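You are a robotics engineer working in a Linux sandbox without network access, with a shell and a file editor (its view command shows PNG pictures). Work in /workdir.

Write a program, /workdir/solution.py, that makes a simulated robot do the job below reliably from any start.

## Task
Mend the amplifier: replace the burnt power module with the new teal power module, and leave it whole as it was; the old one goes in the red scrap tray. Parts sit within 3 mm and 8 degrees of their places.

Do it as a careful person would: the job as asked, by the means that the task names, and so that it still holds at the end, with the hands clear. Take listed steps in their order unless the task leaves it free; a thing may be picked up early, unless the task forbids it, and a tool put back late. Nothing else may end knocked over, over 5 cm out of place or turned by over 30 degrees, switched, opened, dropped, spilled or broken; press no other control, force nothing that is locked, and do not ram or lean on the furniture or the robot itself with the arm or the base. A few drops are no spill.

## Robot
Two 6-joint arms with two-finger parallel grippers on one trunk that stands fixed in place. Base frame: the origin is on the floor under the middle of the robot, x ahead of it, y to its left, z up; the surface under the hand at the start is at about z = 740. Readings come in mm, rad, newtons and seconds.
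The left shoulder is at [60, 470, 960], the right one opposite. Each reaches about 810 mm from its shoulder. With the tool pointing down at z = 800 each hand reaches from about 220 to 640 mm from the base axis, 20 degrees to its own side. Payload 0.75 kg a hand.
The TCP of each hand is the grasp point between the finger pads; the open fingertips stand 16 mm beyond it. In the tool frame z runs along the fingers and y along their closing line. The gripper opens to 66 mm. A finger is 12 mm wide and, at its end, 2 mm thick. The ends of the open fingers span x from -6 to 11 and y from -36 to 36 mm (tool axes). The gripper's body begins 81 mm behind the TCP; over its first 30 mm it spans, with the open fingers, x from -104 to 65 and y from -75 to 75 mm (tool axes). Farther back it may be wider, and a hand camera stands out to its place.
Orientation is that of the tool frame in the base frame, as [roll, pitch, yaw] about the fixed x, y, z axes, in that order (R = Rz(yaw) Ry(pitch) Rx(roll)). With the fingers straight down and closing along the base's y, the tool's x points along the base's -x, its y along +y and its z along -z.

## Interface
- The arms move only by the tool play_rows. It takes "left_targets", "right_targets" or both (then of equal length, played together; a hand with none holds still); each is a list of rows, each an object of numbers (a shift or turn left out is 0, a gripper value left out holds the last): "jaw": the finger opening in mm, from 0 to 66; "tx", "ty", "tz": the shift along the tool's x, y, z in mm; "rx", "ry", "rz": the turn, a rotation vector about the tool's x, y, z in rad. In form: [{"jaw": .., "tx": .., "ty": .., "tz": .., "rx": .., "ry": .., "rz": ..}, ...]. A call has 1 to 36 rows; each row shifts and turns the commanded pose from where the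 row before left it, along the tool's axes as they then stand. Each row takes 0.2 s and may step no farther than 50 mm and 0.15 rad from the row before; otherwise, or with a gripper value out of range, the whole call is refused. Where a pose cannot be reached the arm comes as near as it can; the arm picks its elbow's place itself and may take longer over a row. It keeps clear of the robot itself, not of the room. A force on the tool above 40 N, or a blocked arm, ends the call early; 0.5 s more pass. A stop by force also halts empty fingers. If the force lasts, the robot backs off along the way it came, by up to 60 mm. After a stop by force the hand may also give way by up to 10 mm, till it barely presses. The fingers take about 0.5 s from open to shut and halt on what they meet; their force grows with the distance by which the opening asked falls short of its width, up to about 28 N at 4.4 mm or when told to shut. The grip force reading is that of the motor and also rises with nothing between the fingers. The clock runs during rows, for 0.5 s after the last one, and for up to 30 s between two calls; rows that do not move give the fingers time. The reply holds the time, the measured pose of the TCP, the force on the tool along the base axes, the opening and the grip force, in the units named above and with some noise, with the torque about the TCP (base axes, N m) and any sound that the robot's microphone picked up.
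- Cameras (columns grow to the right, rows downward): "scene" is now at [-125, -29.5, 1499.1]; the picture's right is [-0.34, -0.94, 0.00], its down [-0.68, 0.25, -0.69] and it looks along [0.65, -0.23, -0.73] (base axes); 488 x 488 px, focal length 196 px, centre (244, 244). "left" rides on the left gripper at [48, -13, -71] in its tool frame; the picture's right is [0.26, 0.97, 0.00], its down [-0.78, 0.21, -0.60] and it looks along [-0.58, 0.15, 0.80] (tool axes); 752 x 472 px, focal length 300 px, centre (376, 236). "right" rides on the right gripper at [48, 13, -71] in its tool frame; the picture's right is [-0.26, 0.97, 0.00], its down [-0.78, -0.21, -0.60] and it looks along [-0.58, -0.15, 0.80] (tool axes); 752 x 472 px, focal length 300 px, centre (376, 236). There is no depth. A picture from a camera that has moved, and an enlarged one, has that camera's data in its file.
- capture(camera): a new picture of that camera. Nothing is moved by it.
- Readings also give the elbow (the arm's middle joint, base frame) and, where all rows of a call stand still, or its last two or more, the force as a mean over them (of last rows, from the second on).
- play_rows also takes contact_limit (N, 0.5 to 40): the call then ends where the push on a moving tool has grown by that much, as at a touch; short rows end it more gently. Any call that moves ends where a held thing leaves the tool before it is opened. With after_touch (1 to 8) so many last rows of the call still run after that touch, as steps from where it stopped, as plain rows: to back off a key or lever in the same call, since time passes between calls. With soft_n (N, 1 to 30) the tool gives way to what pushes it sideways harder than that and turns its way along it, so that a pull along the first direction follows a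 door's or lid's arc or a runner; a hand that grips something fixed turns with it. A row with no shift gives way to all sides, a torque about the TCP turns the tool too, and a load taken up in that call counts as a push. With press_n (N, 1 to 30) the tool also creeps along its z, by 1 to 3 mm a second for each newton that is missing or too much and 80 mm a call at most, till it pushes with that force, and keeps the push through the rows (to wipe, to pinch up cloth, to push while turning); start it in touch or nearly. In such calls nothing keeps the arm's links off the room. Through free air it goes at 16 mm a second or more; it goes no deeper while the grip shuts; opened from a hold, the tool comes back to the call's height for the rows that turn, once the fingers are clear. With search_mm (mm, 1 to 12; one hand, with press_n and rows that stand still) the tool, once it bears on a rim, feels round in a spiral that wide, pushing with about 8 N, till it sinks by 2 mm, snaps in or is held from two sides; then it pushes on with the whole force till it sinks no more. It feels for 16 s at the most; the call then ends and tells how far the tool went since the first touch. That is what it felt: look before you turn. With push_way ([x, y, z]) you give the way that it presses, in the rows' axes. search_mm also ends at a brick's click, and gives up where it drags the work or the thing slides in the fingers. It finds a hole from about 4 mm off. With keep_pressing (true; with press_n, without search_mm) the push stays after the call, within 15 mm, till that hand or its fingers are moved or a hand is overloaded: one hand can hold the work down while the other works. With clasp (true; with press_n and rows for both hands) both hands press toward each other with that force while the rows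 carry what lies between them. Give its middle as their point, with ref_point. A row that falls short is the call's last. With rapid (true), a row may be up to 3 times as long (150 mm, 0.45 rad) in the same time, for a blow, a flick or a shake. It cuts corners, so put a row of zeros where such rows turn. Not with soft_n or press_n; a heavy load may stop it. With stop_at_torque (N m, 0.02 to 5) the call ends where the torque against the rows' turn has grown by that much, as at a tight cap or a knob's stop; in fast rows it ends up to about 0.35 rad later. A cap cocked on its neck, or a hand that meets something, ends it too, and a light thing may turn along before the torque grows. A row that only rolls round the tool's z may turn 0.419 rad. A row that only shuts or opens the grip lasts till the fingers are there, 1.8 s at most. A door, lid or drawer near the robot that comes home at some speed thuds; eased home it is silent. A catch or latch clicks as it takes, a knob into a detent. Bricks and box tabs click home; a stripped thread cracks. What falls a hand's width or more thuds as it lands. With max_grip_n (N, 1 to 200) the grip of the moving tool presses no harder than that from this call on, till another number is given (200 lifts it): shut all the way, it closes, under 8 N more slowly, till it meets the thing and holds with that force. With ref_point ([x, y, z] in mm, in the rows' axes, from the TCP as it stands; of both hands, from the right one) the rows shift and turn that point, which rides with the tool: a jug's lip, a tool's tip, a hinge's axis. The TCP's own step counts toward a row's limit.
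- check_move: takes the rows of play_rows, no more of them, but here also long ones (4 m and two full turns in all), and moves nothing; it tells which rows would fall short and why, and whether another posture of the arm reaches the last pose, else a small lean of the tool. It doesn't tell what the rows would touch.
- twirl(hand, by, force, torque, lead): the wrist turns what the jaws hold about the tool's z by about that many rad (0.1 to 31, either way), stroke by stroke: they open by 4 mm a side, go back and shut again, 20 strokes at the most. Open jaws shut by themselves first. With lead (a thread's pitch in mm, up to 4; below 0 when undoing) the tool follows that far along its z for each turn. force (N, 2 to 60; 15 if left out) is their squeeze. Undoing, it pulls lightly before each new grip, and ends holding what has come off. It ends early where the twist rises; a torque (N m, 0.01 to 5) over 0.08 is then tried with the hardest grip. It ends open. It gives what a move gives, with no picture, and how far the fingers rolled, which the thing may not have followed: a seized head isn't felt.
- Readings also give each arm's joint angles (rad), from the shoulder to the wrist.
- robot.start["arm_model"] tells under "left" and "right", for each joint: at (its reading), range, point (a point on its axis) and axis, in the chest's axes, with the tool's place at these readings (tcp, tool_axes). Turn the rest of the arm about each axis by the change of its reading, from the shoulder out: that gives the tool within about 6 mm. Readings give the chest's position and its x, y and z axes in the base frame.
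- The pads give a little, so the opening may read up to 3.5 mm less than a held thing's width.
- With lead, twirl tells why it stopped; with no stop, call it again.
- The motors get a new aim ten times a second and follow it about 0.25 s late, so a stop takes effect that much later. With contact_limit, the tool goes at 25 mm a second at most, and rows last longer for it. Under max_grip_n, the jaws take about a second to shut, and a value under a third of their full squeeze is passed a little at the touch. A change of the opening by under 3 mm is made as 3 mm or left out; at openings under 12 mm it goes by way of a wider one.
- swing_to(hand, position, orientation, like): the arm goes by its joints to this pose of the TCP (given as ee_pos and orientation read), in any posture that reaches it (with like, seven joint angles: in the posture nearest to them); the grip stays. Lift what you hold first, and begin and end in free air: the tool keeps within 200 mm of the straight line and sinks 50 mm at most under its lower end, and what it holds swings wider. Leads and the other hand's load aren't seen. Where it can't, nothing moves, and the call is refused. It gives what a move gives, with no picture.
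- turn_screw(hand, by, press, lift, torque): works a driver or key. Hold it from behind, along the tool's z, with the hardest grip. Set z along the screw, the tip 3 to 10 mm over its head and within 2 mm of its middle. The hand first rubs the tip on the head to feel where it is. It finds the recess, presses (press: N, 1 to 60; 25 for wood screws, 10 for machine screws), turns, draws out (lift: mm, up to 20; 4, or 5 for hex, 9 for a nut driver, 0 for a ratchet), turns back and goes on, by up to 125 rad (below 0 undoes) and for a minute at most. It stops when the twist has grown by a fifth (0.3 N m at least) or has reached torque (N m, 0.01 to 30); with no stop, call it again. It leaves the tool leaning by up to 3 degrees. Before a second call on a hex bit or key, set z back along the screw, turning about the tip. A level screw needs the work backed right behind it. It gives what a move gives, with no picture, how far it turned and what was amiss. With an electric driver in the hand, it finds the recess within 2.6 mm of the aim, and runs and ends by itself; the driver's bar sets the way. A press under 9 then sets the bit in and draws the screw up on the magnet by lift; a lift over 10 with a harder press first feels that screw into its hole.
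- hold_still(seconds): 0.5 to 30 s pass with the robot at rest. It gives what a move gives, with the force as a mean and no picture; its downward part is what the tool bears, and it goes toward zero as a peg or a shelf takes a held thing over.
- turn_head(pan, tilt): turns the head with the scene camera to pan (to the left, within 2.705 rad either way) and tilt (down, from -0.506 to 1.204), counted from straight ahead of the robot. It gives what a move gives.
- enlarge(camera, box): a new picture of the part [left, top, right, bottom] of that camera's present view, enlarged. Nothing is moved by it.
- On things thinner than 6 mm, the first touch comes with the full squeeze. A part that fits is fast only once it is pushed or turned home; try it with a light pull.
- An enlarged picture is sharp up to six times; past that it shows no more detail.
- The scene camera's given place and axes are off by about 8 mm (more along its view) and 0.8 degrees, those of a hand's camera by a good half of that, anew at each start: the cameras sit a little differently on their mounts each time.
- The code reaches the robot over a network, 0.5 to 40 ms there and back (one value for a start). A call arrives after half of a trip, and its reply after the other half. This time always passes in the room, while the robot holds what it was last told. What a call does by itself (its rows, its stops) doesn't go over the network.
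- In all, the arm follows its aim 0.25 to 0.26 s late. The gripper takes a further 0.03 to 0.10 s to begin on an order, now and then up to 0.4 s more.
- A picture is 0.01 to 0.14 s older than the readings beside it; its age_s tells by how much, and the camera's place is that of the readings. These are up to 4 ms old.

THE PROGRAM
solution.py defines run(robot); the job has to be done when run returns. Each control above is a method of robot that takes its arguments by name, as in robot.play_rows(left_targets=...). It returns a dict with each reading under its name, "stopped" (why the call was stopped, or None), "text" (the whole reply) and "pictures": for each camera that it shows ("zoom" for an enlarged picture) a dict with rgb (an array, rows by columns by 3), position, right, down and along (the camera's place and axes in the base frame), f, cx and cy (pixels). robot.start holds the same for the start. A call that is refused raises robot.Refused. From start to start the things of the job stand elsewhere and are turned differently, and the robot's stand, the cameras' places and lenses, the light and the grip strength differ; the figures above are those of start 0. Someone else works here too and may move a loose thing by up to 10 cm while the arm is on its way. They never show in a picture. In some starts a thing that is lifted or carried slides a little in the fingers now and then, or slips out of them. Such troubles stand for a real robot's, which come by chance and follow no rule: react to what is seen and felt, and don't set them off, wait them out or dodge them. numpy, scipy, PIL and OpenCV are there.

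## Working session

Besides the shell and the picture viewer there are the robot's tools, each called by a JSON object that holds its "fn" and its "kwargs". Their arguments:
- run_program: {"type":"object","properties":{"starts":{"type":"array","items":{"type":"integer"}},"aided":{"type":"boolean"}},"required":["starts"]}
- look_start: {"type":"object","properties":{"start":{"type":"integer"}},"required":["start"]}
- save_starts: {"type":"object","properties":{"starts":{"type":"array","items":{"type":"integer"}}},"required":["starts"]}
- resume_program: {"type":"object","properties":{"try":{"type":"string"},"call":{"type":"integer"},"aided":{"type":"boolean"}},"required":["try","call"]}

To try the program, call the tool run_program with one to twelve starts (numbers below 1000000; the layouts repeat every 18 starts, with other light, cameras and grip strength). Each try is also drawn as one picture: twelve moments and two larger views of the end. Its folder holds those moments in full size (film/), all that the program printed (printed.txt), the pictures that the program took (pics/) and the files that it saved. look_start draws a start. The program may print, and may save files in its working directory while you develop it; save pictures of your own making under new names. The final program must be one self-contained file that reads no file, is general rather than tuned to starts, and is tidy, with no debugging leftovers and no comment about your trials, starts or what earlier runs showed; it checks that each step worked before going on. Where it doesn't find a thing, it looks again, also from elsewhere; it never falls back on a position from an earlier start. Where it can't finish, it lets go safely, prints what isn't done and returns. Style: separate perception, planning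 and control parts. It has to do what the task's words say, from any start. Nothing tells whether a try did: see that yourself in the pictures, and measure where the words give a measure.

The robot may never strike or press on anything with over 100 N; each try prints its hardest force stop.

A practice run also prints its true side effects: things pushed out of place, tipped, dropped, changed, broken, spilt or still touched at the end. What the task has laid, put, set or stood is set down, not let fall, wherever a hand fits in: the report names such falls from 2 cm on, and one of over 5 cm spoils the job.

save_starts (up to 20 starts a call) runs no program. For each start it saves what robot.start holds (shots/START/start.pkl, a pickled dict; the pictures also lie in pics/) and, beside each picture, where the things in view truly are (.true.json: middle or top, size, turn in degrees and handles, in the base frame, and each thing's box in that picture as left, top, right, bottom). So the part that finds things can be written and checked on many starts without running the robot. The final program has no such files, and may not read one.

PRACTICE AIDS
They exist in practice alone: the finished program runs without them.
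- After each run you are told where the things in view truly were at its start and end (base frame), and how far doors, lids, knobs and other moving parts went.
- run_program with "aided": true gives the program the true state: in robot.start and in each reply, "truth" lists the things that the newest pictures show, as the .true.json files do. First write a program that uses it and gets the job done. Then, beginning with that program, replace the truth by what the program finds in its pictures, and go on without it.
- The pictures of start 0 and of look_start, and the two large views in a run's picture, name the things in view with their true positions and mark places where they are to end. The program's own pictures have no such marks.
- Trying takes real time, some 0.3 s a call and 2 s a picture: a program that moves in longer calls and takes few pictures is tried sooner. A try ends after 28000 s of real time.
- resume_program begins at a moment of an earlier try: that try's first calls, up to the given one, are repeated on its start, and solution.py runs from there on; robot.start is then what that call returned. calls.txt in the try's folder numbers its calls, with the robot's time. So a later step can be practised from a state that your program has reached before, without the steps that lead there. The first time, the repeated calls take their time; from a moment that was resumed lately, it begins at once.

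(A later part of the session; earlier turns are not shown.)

View /workdir/runs/002_start0/pics/001_zoom.png

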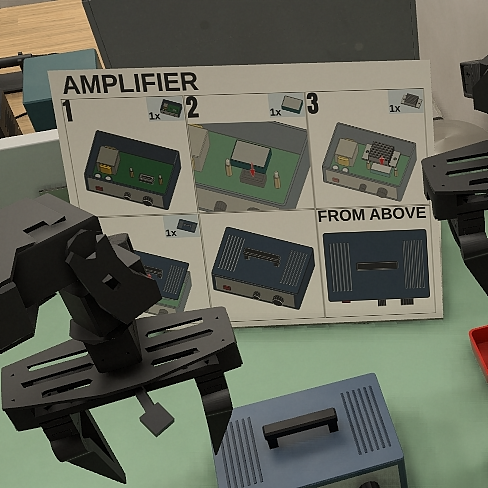

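View /workdir/runs/002_start0/pics/002_zoom.png

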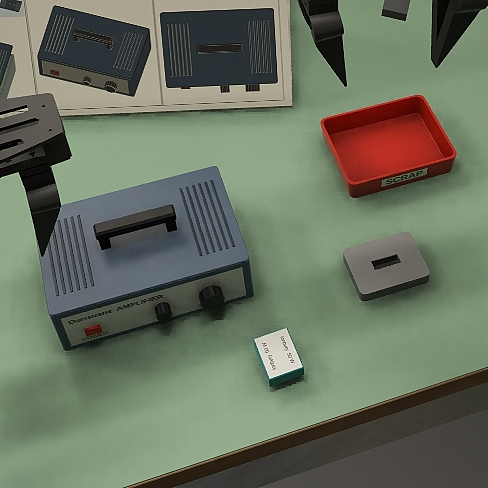

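View /workdir/runs/002_start0/pics/003_zoom.png

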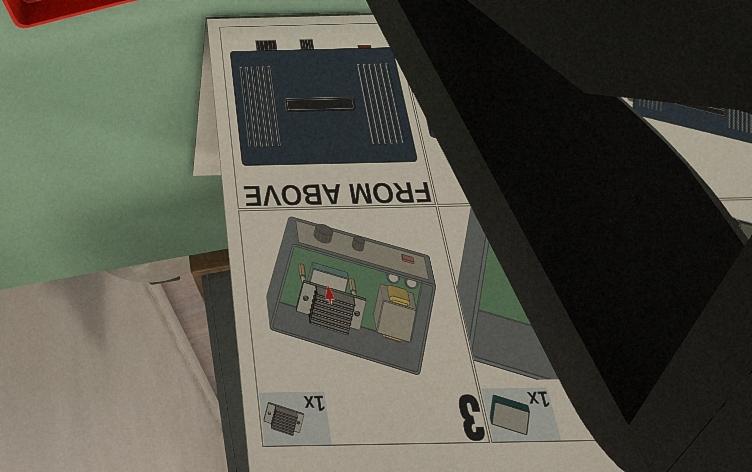

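View /workdir/runs/002_start0/pics/004_zoom.png

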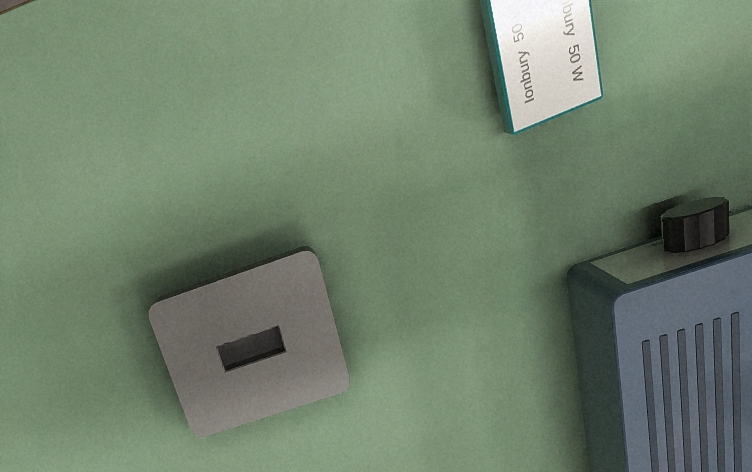

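View /workdir/runs/002_start0/film.png

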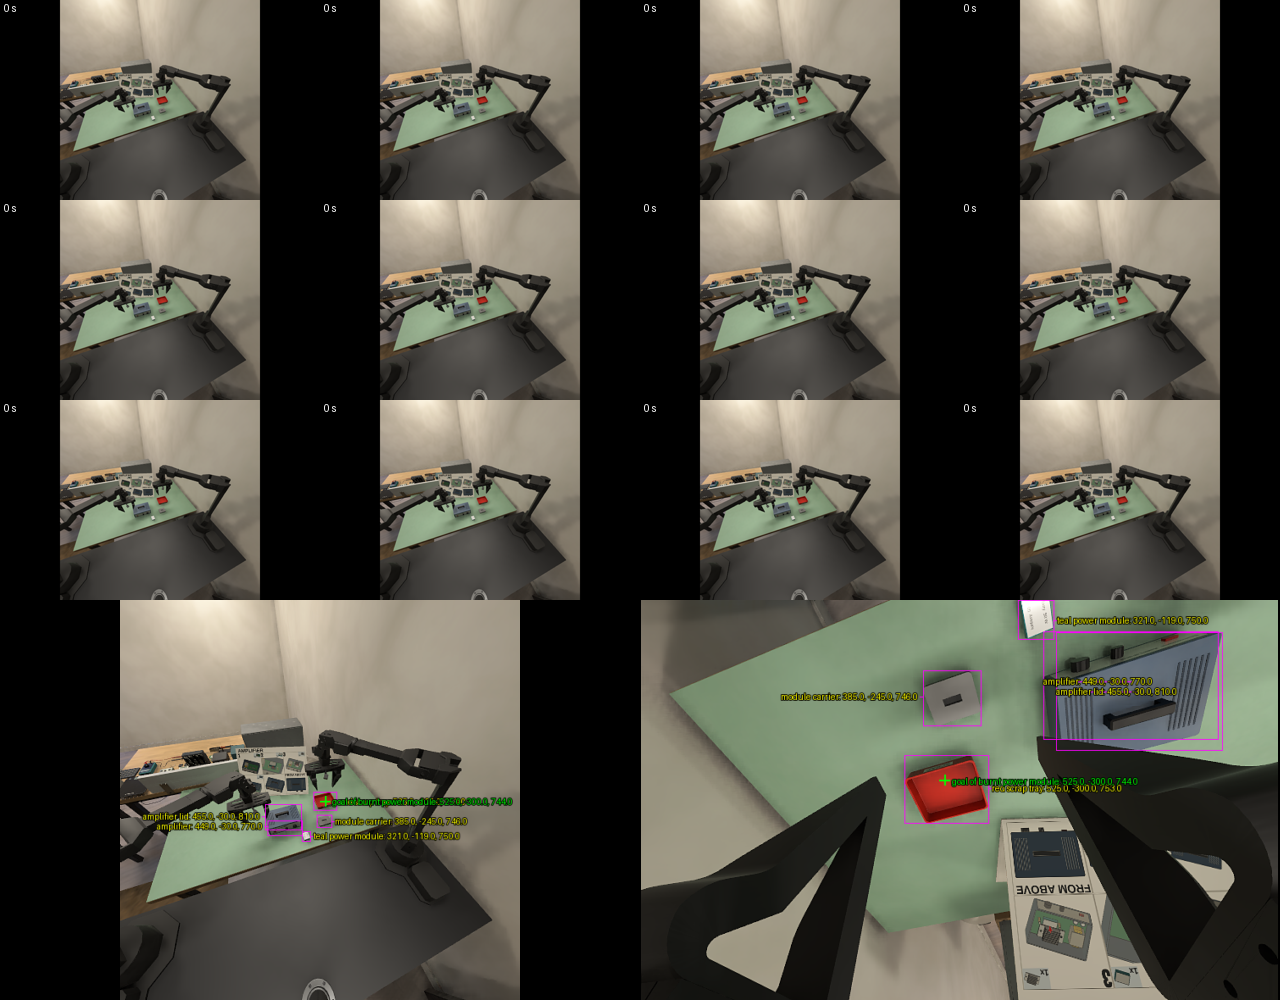

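```bash
cd /workdir; mkdir -p tmp; python3 -c "
import pickle,cv2,numpy as np
ims=[]
for i in range(18):
    s=pickle.load(open(f'shots/{i}/start.pkl','rb'))
    p=s['pictures']['scene']; print(i,p['position'],p['f'],p['rgb'].shape, s['pictures']['right']['f'],s['pictures']['left']['f'],s['pictures']['right']['rgb'].shape)
    im=p['rgb'][110:330,130:350]
    im=cv2.resize(im,(330,330),interpolation=cv2.INTER_CUBIC)
    cv2.putText(im,str(i),(5,20),0,0.7,(255,255,0),2)
    ims.append(im)
rows=[np.hstack(ims[k*6:k*6+6]) for k in range(3)]
cv2.imwrite('tmp/all_scene.png',np.vstack(rows)[:,:,::-1])
ims=[]
for i in range(18):
    s=pickle.load(open(f'shots/{i}/start.pkl','rb'))
    im=cv2.resize(s['pictures']['right']['rgb'],(500,314),interpolation=cv2.INTER_AREA)
    cv2.putText(im,str(i),(5,20),0,0.7,(255,255,0),2)
    ims.append(im)
ims+= [ims[0]*0]*2
rows=[np.hstack(ims[k*4:k*4+4]) for k in range(5)]
cv2.imwrite('tmp/all_right.png',np.vstack(rows)[:,:,::-1])
"
```

```text
0 [-125.   -29.5 1499.1] 196.5 (488, 488, 3) 300.3 300.3 (472, 752, 3)
1 [-129.3   -1.5 1486.6] 211.9 (488, 488, 3) 300.3 300.3 (472, 752, 3)
2 [-128.9  -14.7 1488.6] 211.5 (488, 488, 3) 300.3 300.3 (472, 752, 3)
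3 [-130.6   -8.7 1485.6] 244.5 (488, 488, 3) 300.3 300.3 (472, 752, 3)
4 [-122.5  -12.7 1496.5] 239.6 (488, 488, 3) 300.3 300.3 (472, 752, 3)
5 [-1.3690e+02  8.0000e-01  1.4788e+03] 217.5 (488, 488, 3) 300.3 300.3 (472, 752, 3)
6 [-125.3   -6.4 1491.7] 189.2 (488, 488, 3) 300.3 300.3 (472, 752, 3)
7 [-141.5   -8.5 1475.4] 211.7 (488, 488, 3) 300.3 300.3 (472, 752, 3)
8 [-127.7  -16.9 1490.7] 181.9 (488, 488, 3) 300.3 300.3 (472, 752, 3)
9 [-141.3  -30.9 1481.2] 234.8 (488, 488, 3) 300.3 300.3 (472, 752, 3)
10 [-139.6  -17.9 1478.4] 204.4 (488, 488, 3) 300.3 300.3 (472, 752, 3)
11 [-119.1  -20.9 1504.4] 184.2 (488, 488, 3) 300.3 300.3 (472, 752, 3)
12 [-124.2  -32.9 1502. ] 230.6 (488, 488, 3) 300.3 300.3 (472, 752, 3)
13 [-128.   -18.  1490.5] 242.0 (488, 488, 3) 300.3 300.3 (472, 752, 3)
14 [-125.8  -21.8 1494.6] 192.2 (488, 488, 3) 300.3 300.3 (472, 752, 3)
15 [-121.6  -19.  1499.7] 230.1 (488, 488, 3) 300.3 300.3 (472, 752, 3)
16 [-143.2   -2.  1473.5] 210.6 (488, 488, 3) 300.3 300.3 (472, 752, 3)
17 [-124.6  -28.3 1499. ] 236.2 (488, 488, 3) 300.3 300.3 (472, 752, 3)
```

View /workdir/tmp/all_scene.png

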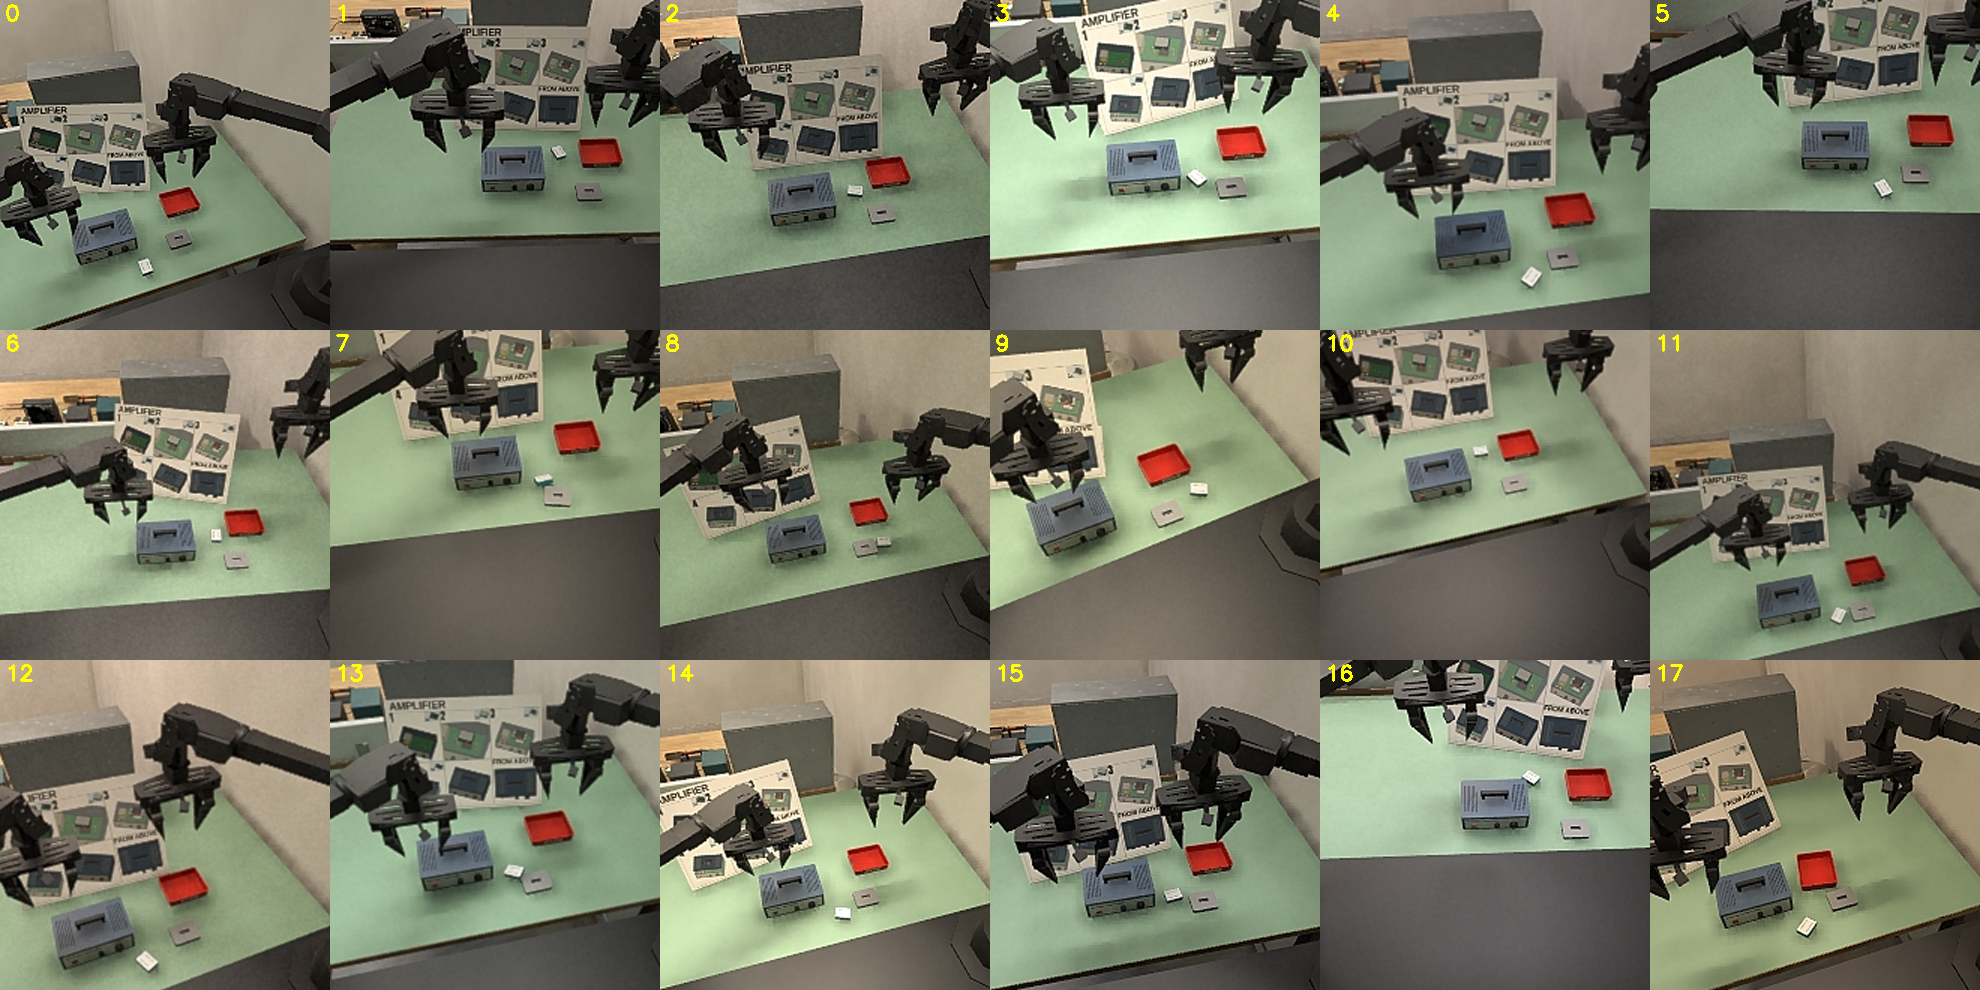

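View /workdir/tmp/all_right.png

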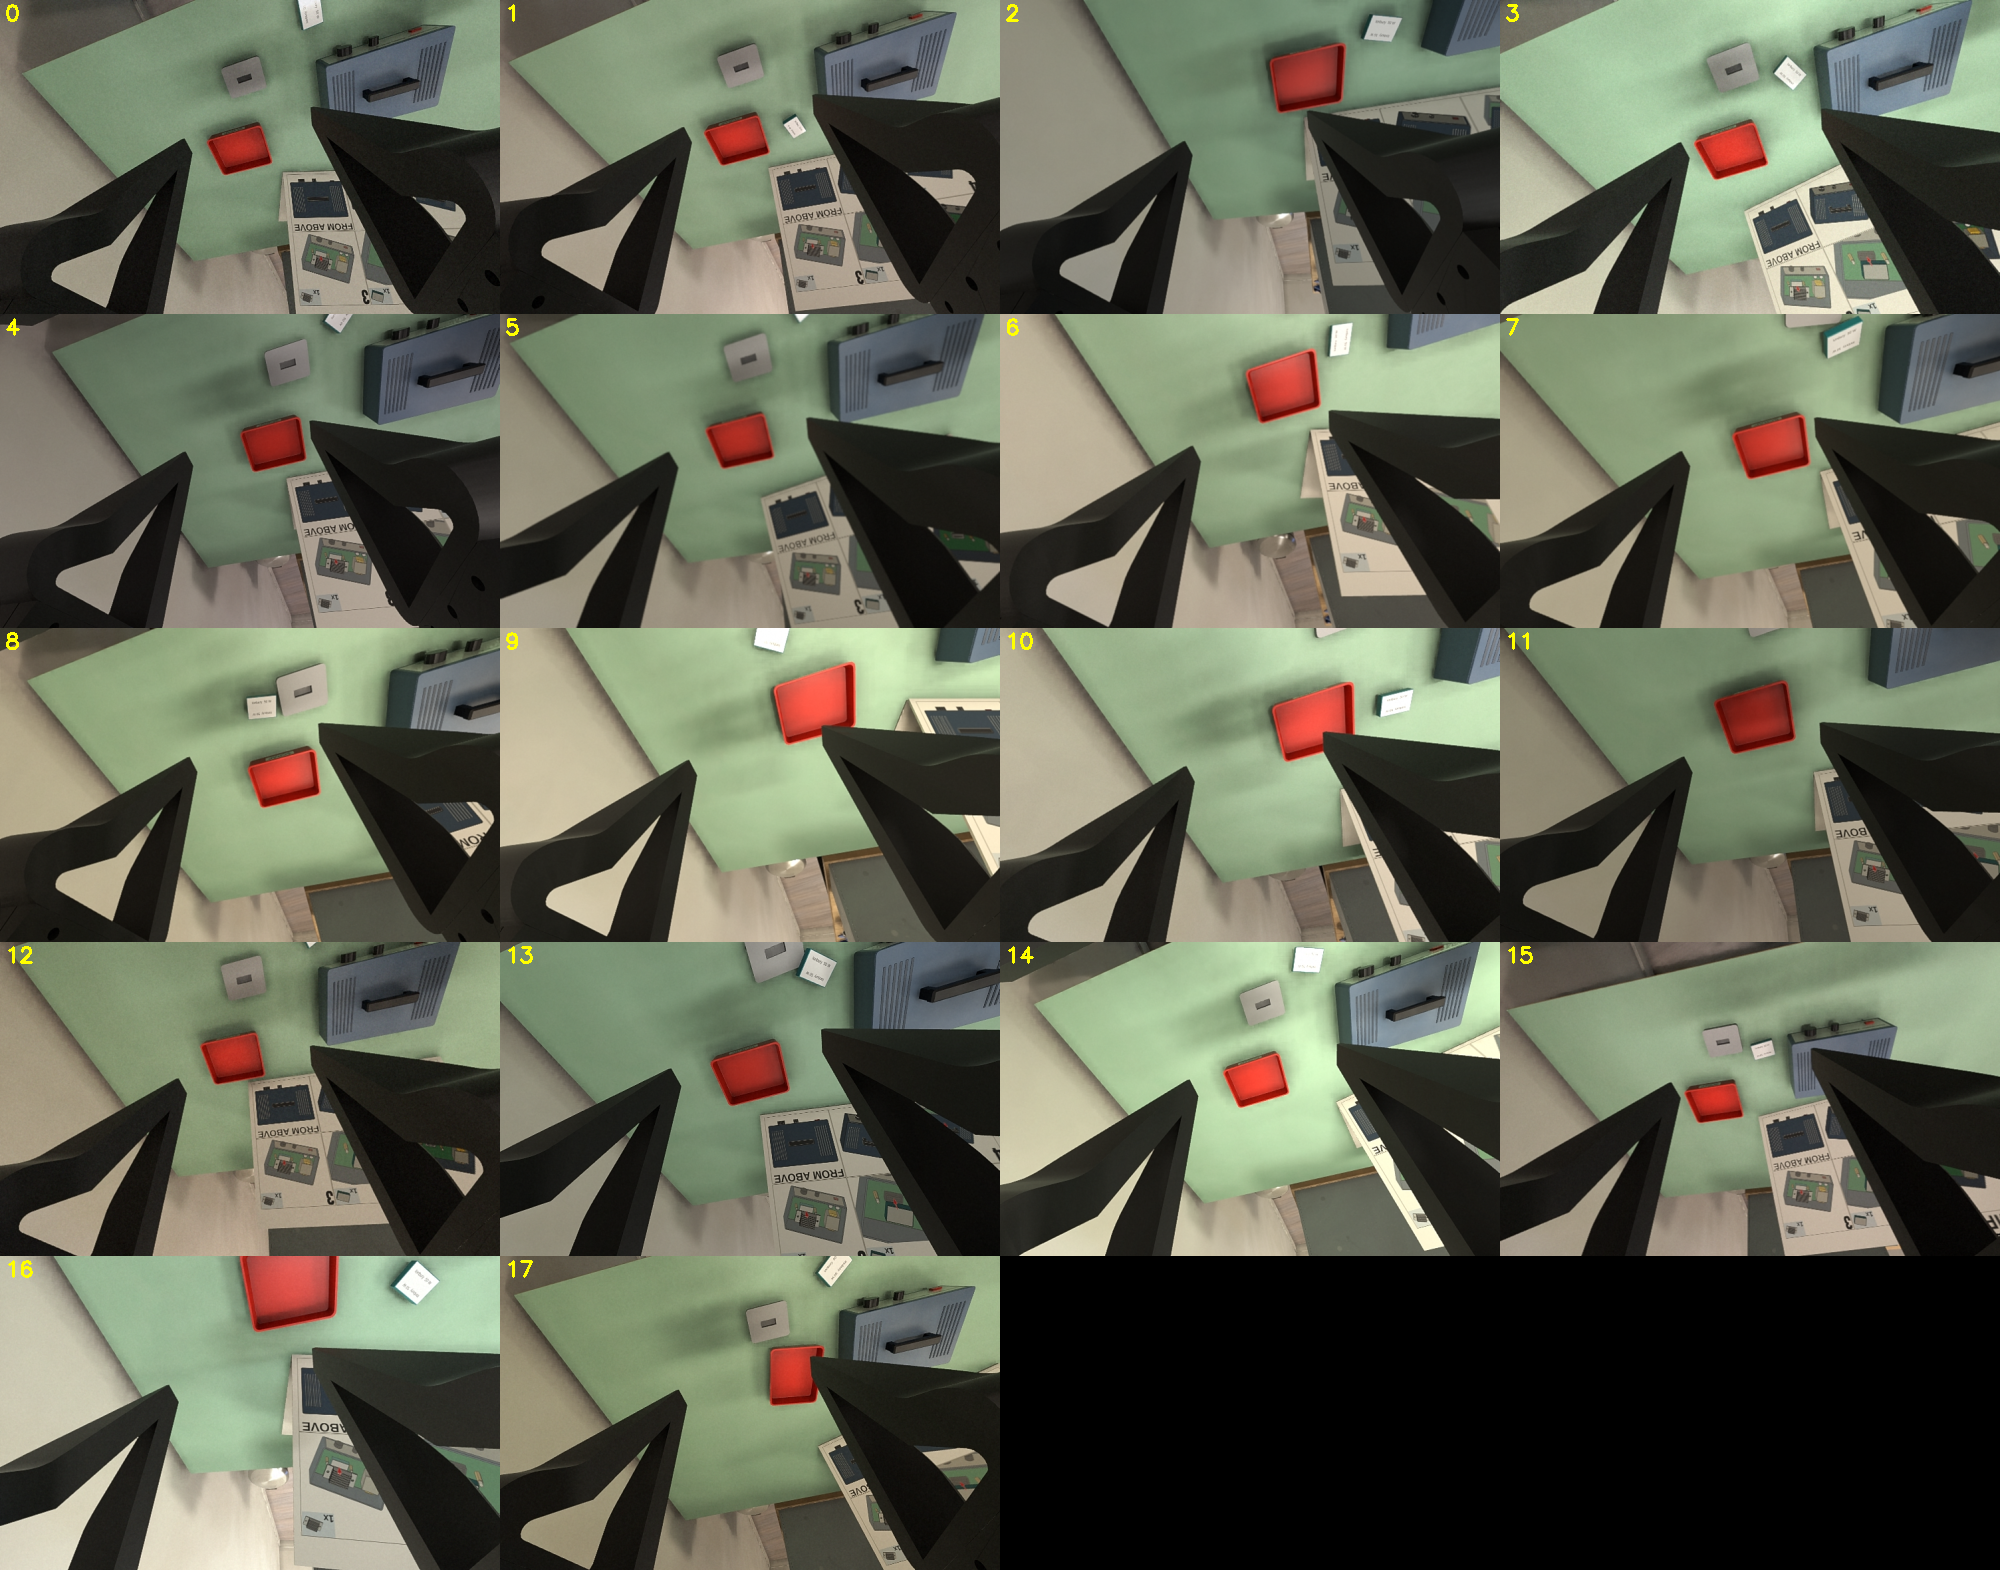

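```bash
cd /workdir; python3 -c "
import pickle,cv2,numpy as np
from scipy.spatial.transform import Rotation as Ro
np.set_printoptions(precision=3,suppress=True,linewidth=200)
for h in ['right','left']:
  for i in range(18):
    s=pickle.load(open(f'shots/{i}/start.pkl','rb'))
    p=s['pictures'][h]
    R=Ro.from_euler('xyz',s[h+'_orientation']).as_matrix()
    print(h,i,R.T@(p['position']-s[h+'_ee_pos']),R.T@p['right'],R.T@p['down'],R.T@p['along'],p['f'],p['cx'],p['cy'], s[h+'_orientation'], s[h+'_gripper_width'])
"; cat shots/3/pics/000_right.true.json
```

```text
right 0 [ 49.134  13.31  -70.978] [-0.257  0.967 -0.001] [-0.776 -0.206 -0.596] [-0.576 -0.152  0.803] 300.3 376.0 236.0 [-3.133, -0.009, 3.142] 66.0
right 1 [ 47.687  13.662 -70.66 ] [-0.257  0.966  0.001] [-0.776 -0.206 -0.596] [-0.576 -0.154  0.803] 300.3 376.0 236.0 [-3.135, -0.007, -3.141] 65.9
right 2 [ 47.205  12.43  -70.879] [-0.255  0.967 -0.   ] [-0.777 -0.205 -0.596] [-0.576 -0.152  0.803] 300.3 376.0 236.0 [-3.141, -0.007, 3.141] 66.0
right 3 [ 48.174  13.709 -70.856] [-0.255  0.967  0.001] [-0.775 -0.204 -0.598] [-0.578 -0.153  0.801] 300.3 376.0 236.0 [-3.135, -0.007, -3.14] 65.9
right 4 [ 48.962  12.73  -70.731] [-0.257  0.966  0.   ] [-0.776 -0.206 -0.597] [-0.577 -0.154  0.802] 300.3 376.0 236.0 [-3.136, -0.007, -3.139] 66.0
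right 5 [ 48.675  13.209 -70.95 ] [-0.257  0.966  0.002] [-0.776 -0.205 -0.596] [-0.576 -0.155  0.803] 300.3 376.0 236.0 [-3.135, -0.007, -3.14] 66.1
right 6 [ 47.721  11.321 -70.815] [-0.257  0.966 -0.   ] [-0.775 -0.206 -0.597] [-0.577 -0.153  0.802] 300.3 376.0 236.0 [-3.138, -0.009, -3.14] 66.1
right 7 [ 47.077  12.149 -70.829] [-0.256  0.967  0.   ] [-0.776 -0.205 -0.597] [-0.577 -0.153  0.802] 300.3 376.0 236.0 [-3.137, -0.007, -3.14] 66.0
right 8 [ 47.633  13.579 -70.94 ] [-0.256  0.967  0.001] [-0.777 -0.205 -0.595] [-0.575 -0.153  0.804] 300.3 376.0 236.0 [-3.136, -0.005, -3.14] 66.0
right 9 [ 48.889  12.274 -70.804] [-0.256  0.967 -0.001] [-0.775 -0.206 -0.597] [-0.577 -0.152  0.802] 300.3 376.0 236.0 [-3.138, -0.007, -3.141] 66.0
right 10 [ 46.99   12.42  -70.779] [-0.256  0.967 -0.   ] [-0.775 -0.205 -0.598] [-0.578 -0.153  0.802] 300.3 376.0 236.0 [-3.138, -0.01, -3.14] 66.0
right 11 [ 48.861  13.138 -70.969] [-0.256  0.967 -0.001] [-0.775 -0.206 -0.597] [-0.577 -0.152  0.802] 300.3 376.0 236.0 [-3.134, -0.011, -3.14] 65.9
right 12 [ 47.619  12.108 -70.856] [-0.255  0.967  0.001] [-0.775 -0.203 -0.598] [-0.578 -0.153  0.801] 300.3 376.0 236.0 [-3.135, -0.009, -3.14] 65.9
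right 13 [ 48.69   13.309 -71.006] [-0.256  0.967 -0.   ] [-0.776 -0.206 -0.597] [-0.577 -0.153  0.802] 300.3 376.0 236.0 [-3.135, -0.01, -3.14] 65.9
right 14 [ 47.433  11.951 -70.519] [-0.256  0.967  0.   ] [-0.776 -0.205 -0.597] [-0.577 -0.153  0.803] 300.3 376.0 236.0 [-3.137, -0.005, -3.14] 66.0
right 15 [ 48.804  12.964 -70.774] [-0.255  0.967 -0.001] [-0.776 -0.205 -0.597] [-0.578 -0.151  0.802] 300.3 376.0 236.0 [-3.133, -0.007, 3.141] 66.0
right 16 [ 49.689  13.391 -70.785] [-0.255  0.967 -0.001] [-0.776 -0.205 -0.597] [-0.577 -0.152  0.802] 300.3 376.0 236.0 [3.14, -0.01, -3.14] 66.0
right 17 [ 47.218  12.736 -70.877] [-0.256  0.967 -0.001] [-0.775 -0.206 -0.598] [-0.578 -0.152  0.802] 300.3 376.0 236.0 [-3.134, -0.009, -3.14] 65.9
left 0 [ 48.152 -11.815 -71.499] [ 0.256  0.967 -0.   ] [-0.776  0.206 -0.596] [-0.576  0.153  0.803] 300.3 376.0 236.0 [3.131, -0.009, -3.141] 66.0
left 1 [ 47.208 -12.402 -71.446] [0.254 0.967 0.   ] [-0.776  0.204 -0.597] [-0.577  0.152  0.802] 300.3 376.0 236.0 [3.128, -0.007, -3.141] 65.9
left 2 [ 47.978 -13.32  -71.411] [ 0.256  0.967 -0.   ] [-0.776  0.206 -0.596] [-0.576  0.153  0.803] 300.3 376.0 236.0 [3.131, -0.007, 3.14] 66.0
left 3 [ 47.704 -12.672 -70.912] [0.259 0.966 0.001] [-0.774  0.209 -0.598] [-0.578  0.154  0.802] 300.3 376.0 236.0 [3.131, -0.009, 3.139] 65.9
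left 4 [ 48.331 -12.565 -70.945] [0.257 0.967 0.   ] [-0.776  0.206 -0.597] [-0.577  0.153  0.802] 300.3 376.0 236.0 [3.128, -0.009, 3.141] 66.0
left 5 [ 47.779 -12.021 -71.299] [0.255 0.967 0.002] [-0.777  0.206 -0.595] [-0.576  0.151  0.804] 300.3 376.0 236.0 [3.131, -0.007, 3.14] 66.1
left 6 [ 48.652 -13.173 -71.437] [0.254 0.967 0.001] [-0.775  0.205 -0.597] [-0.578  0.151  0.802] 300.3 376.0 236.0 [3.129, -0.009, -3.141] 66.1
left 7 [ 48.321 -13.306 -71.455] [ 0.256  0.966 -0.   ] [-0.776  0.206 -0.596] [-0.576  0.153  0.803] 300.3 376.0 236.0 [3.128, -0.009, 3.14] 66.0
left 8 [ 47.618 -12.781 -71.041] [0.256 0.967 0.001] [-0.776  0.206 -0.596] [-0.576  0.152  0.803] 300.3 376.0 236.0 [3.129, -0.009, 3.14] 66.0
left 9 [ 48.407 -12.706 -71.238] [ 0.257  0.966 -0.001] [-0.776  0.206 -0.596] [-0.576  0.154  0.803] 300.3 376.0 236.0 [3.128, -0.005, 3.138] 66.0
left 10 [ 47.819 -13.179 -71.244] [0.256 0.967 0.002] [-0.774  0.206 -0.598] [-0.579  0.152  0.801] 300.3 376.0 236.0 [3.129, -0.009, 3.14] 66.0
left 11 [ 48.278 -11.938 -71.246] [0.257 0.966 0.001] [-0.776  0.207 -0.596] [-0.576  0.152  0.803] 300.3 376.0 236.0 [3.127, -0.007, 3.14] 65.9
left 12 [ 47.979 -12.876 -71.534] [0.257 0.966 0.002] [-0.775  0.207 -0.597] [-0.577  0.152  0.802] 300.3 376.0 236.0 [3.129, -0.007, 3.14] 65.9
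left 13 [ 47.865 -12.249 -71.325] [ 0.255  0.967 -0.002] [-0.775  0.204 -0.598] [-0.577  0.154  0.802] 300.3 376.0 236.0 [3.13, -0.011, 3.14] 65.9
left 14 [ 48.202 -12.917 -70.946] [ 0.257  0.967 -0.001] [-0.776  0.206 -0.596] [-0.576  0.154  0.803] 300.3 376.0 236.0 [3.128, -0.007, 3.142] 66.0
left 15 [ 48.133 -12.127 -70.793] [ 0.256  0.967 -0.001] [-0.775  0.205 -0.598] [-0.578  0.154  0.801] 300.3 376.0 236.0 [3.131, -0.005, 3.14] 66.0
left 16 [ 48.219 -11.882 -71.024] [ 0.256  0.967 -0.   ] [-0.775  0.205 -0.598] [-0.578  0.153  0.802] 300.3 376.0 236.0 [3.129, -0.009, 3.14] 66.0
left 17 [ 47.876 -13.279 -71.239] [ 0.255  0.967 -0.001] [-0.776  0.204 -0.597] [-0.577  0.153  0.802] 300.3 376.0 236.0 [3.129, -0.007, 3.14] 65.9
{"time_s": 0.0, "things": [{"name": "teal power module", "centre": [419.0, -162.0, 750.0], "size": [44.0, 32.0, 20.0], "yaw": -146.0, "tilt": 0, "foot_top_z": [740.0, 760.0], "box": [410, 83, 462, 136]}, {"name": "amplifier lid", "centre": [455.0, -30.0, 810.0], "size": [176.0, 120.0, 32.0], "yaw": -90.0, "tilt": 0, "foot_top_z": [794.0, 827.0], "box": [491, 0, 710, 174]}, {"name": "red scrap tray", "top": [525.0, -300.0, 744.0], "size": [106.0, 86.0], "yaw": -90.0}, {"name": "amplifier", "centre": [449.0, -30.0, 770.0], "size": [176.0, 132.0, 60.0], "yaw": -90.0, "tilt": 0, "foot_top_z": [740.0, 800.0], "box": [471, 0, 704, 164]}, {"name": "module carrier", "centre": [385.0, -245.0, 746.0], "size": [70.0, 56.0, 12.0], "yaw": -90.0, "tilt": 0, "foot_top_z": [740.0, 752.0], "box": [311, 64, 390, 139]}, {"name": "red scrap tray", "centre": [525.0, -300.0, 753.0], "size": [120.0, 100.0, 26.0], "yaw": -90.0, "tilt": 0, "foot_top_z": [740.0, 766.0], "box": [292, 179, 403, 270]}, {"name": "leaflet", "centre": [750.0, -113.0, 873.0], "size": [420.0, 193.0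, 265.0], "yaw": -75.0, "tilt": 0, "foot_top_z": [740.0, 1005.0], "box": [367, 246, 752, 472]}]}
```

```bash
cd /workdir; cat > solution.py <<'EOF'
import numpy as np, pickle, time, os
from scipy.spatial.transform import Rotation as Ro
np.set_printoptions(precision=2,suppress=True,linewidth=200)
def pose(r,h):
    T=np.eye(4); T[:3,:3]=Ro.from_euler('xyz',r[h+'_orientation']).as_matrix(); T[:3,3]=r[h+'_ee_pos']; return T
def rows_to(A,B,step=25,rstep=0.1):
    d=B[:3,3]-A[:3,3]; w=Ro.from_matrix(A[:3,:3].T@B[:3,:3]).as_rotvec()
    n=int(max(1,np.ceil(np.linalg.norm(d)/step),np.ceil(np.linalg.norm(w)/rstep)))
    R=A[:3,:3]; rows=[]
    for i in range(n):
        t=R.T@d/n
        rows.append(dict(tx=t[0],ty=t[1],tz=t[2],rx=w[0]/n,ry=w[1]/n,rz=w[2]/n))
        R=R@Ro.from_rotvec(w/n).as_matrix()
    return [{k:float(v) for k,v in r.items()} for r in rows]
def down(p,yaw=0):
    T=np.eye(4); T[:3,:3]=Ro.from_euler('z',yaw,degrees=True).as_matrix()@np.diag([-1.,1,-1]); T[:3,3]=p; return T
def run(robot):
    print(os.getcwd())
    r=robot.start
    h='right'
    def show(tag,r,T=None):
        P=pose(r,h)
        print(tag,r['time'],P[:3,3],None if T is None else (P[:3,3]-T[:3,3],np.degrees(Ro.from_matrix(P[:3,:3]@T[:3,:3].T).as_rotvec())),r[h+'_contact_force'],r[h+'_gripper_width'],r['stopped'],list(r['pictures']))
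    r=robot.play_rows(right_targets=[{}]); show('zero',r); print(r['text'])
    r=robot.play_rows(right_targets=[{}]*3); show('zero',r); print(r['text'])
    r=robot.play_rows(right_targets=[{}]); show('zero',r)
    C=pose(r,h)
    T=down([350,-250,900])
    print(robot.check_move(right_targets=rows_to(C,T))['text'])
    r=robot.play_rows(right_targets=rows_to(C,T)); show('move',r,T); C=T
    r=robot.hold_still(seconds=1); show('hold',r,T)
    r=robot.play_rows(right_targets=[{}]); show('zero',r,T)
    for ax in 'xyz':
        for sg in (1,1,1,1,1,1,1,1,-1,-1,-1,-1,-1,-1,-1,-1,-1,-1,-1,-1,1,1,1,1):
            T=C.copy(); T['xyz'.index(ax),3]+=sg
            r=robot.play_rows(right_targets=rows_to(C,T)); C=T; show(ax+str(sg),r,T)
    for j in (66,50,35,20,10,0):
        r=robot.play_rows(right_targets=[{'jaw':j}]); show('jaw',r,T)
        r=robot.capture(camera='right')
    print(r['text'], r.keys())
EOF
```

```text
(no output)
```

{"fn": "run_program", "kwargs": {"starts": [0]}}

```text
start 0: the program ran to its end; ended at 65 s after 91 calls; force stops 0; side effects: none; picture: runs/003_start0/film.png
truly, at the start (base frame, mm): teal power module middle [321.0, -119.0, 750.0], turned 3.0 degrees; amplifier lid middle [455.0, -30.0, 810.0], turned -90.0 degrees; red scrap tray top [525.0, -300.0, 744.0], turned -90.0 degrees; amplifier middle [449.0, -30.0, 770.0], turned -90.0 degrees; module carrier middle [385.0, -245.0, 746.0], turned -90.0 degrees; red scrap tray middle [525.0, -300.0, 753.0], turned -90.0 degrees
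truly, at the end (base frame, mm): teal power module middle [321.0, -119.0, 750.0], turned 3.0 degrees; amplifier lid middle [455.0, -30.0, 810.0], turned -90.0 degrees; module carrier middle [385.0, -245.0, 746.0], turned -90.0 degrees; red scrap tray middle [525.0, -300.0, 753.0], turned -90.0 degrees; amplifier middle [449.0, -30.0, 770.0], turned -90.0 degrees
2.1, -5.8]), array([-0.72,  0.97,  0.1 ])) [1.7, 1.4, -3.5] 66.0 None []
z-1 50.1 [ 348.2 -251.9  900.4] (array([-1.8, -1.9, -4.6]), array([-0.72,  0.97,  0.1 ])) [1.0, 0.4, -3.3] 66.0 None []
z-1 50.8 [ 348.4 -251.5  900.7] (array([-1.6, -1.5, -3.3]), array([-0.61,  0.92,  0.1 ])) [1.1, 0.9, -1.4] 66.0 None []
z-1 51.6 [ 348.8 -251.1  900.8] (array([-1.2, -1.1, -2.2]), array([-0.49,  0.69,  0.09])) [2.2, 0.7, -1.8] 66.0 None []
z-1 52.3 [ 349.4 -250.6  900.7] (array([-0.6, -0.6, -1.3]), array([-0.38,  0.63,  0.09])) [2.7, 2.0, -0.8] 66.0 None []
z-1 53.0 [ 350.2 -250.2  900.7] (array([ 0.2, -0.2, -0.3]), array([-0.21,  0.29,  0.09])) [2.0, 1.0, 0.8] 66.0 None []
z-1 53.8 [ 350.8 -249.6  900.7] (array([0.8, 0.4, 0.7]), array([-0.09,  0.23,  0.09])) [3.8, 2.2, 1.8] 66.0 None []
z-1 54.5 [ 351.2 -249.3  900.6] (array([1.2, 0.7, 1.6]), array([-0.02,  0.11,  0.09])) [1.3, -0.5, 1.9] 66.0 None []
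z-1 55.2 [ 351.5 -248.7  900.4] (array([1.5, 1.3, 2.4]), array([ 0.21, -0.11,  0.09])) [4.6, 3.4, 3.8] 66.0 None []
z-1 56.0 [ 351.6 -248.6  900. ] (array([1.6, 1.4, 3. ]), array([ 0.21, -0.17,  0.09])) [4.7, 3.2, 3.1] 66.0 None []
z-1 56.7 [ 351.9 -248.6  899.6] (array([1.9, 1.4, 3.6]), array([ 0.32, -0.29,  0.09])) [3.9, 2.6, 3.7] 66.0 None []
z1 57.5 [ 351.8 -248.7  899.4] (array([1.8, 1.3, 2.4]), array([ 0.32, -0.29,  0.09])) [1.7, 0.8, 1.2] 66.0 None []
z1 58.2 [ 351.5 -248.9  899.3] (array([1.5, 1.1, 1.3]), array([ 0.21, -0.23,  0.09])) [-1.1, -0.3, -0.2] 66.0 None []
z1 58.9 [ 351.1 -249.1  899.3] (array([1.1, 0.9, 0.3]), array([ 0.09, -0.11,  0.09])) [-1.1, -0.1, -0.5] 66.0 None []
z1 59.6 [ 350.6 -249.5  899.3] (array([ 0.6,  0.5, -0.7]), array([-0.03, -0.  ,  0.09])) [-1.4, -1.7, -1.4] 66.0 None []
jaw 60.4 [ 350.7 -249.5  899.4] (array([ 0.7,  0.5, -0.6]), array([-0.03, -0.  ,  0.09])) [-1.8, -2.0, -1.5] 66.0 None []
jaw 61.4 [ 350.6 -249.5  899.4] (array([ 0.6,  0.5, -0.6]), array([-0.03, -0.  ,  0.09])) [1.9, 1.6, 0.4] 50.0 None []
jaw 62.4 [ 350.6 -249.5  899.4] (array([ 0.6,  0.5, -0.6]), array([-0.02,  0.11,  0.09])) [1.3, 1.8, 0.2] 35.2 None []
jaw 63.3 [ 350.5 -249.5  899.5] (array([ 0.5,  0.5, -0.5]), array([-0.02,  0.11,  0.09])) [1.1, 0.5, 0.4] 20.0 None []
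jaw 64.3 [ 350.4 -249.6  899.5] (array([ 0.4,  0.4, -0.5]), array([-0.02,  0.11,  0.09])) [2.3, 1.2, 0.7] 10.0 None []
jaw 65.3 [ 350.4 -249.6  899.5] (array([ 0.4,  0.4, -0.5]), array([-0.02,  0.11,  0.09])) [2.0, 1.8, -0.5] 0.0 None []
taken dict_keys(['stopped', 'text', 'taken', 'pictures'])
```

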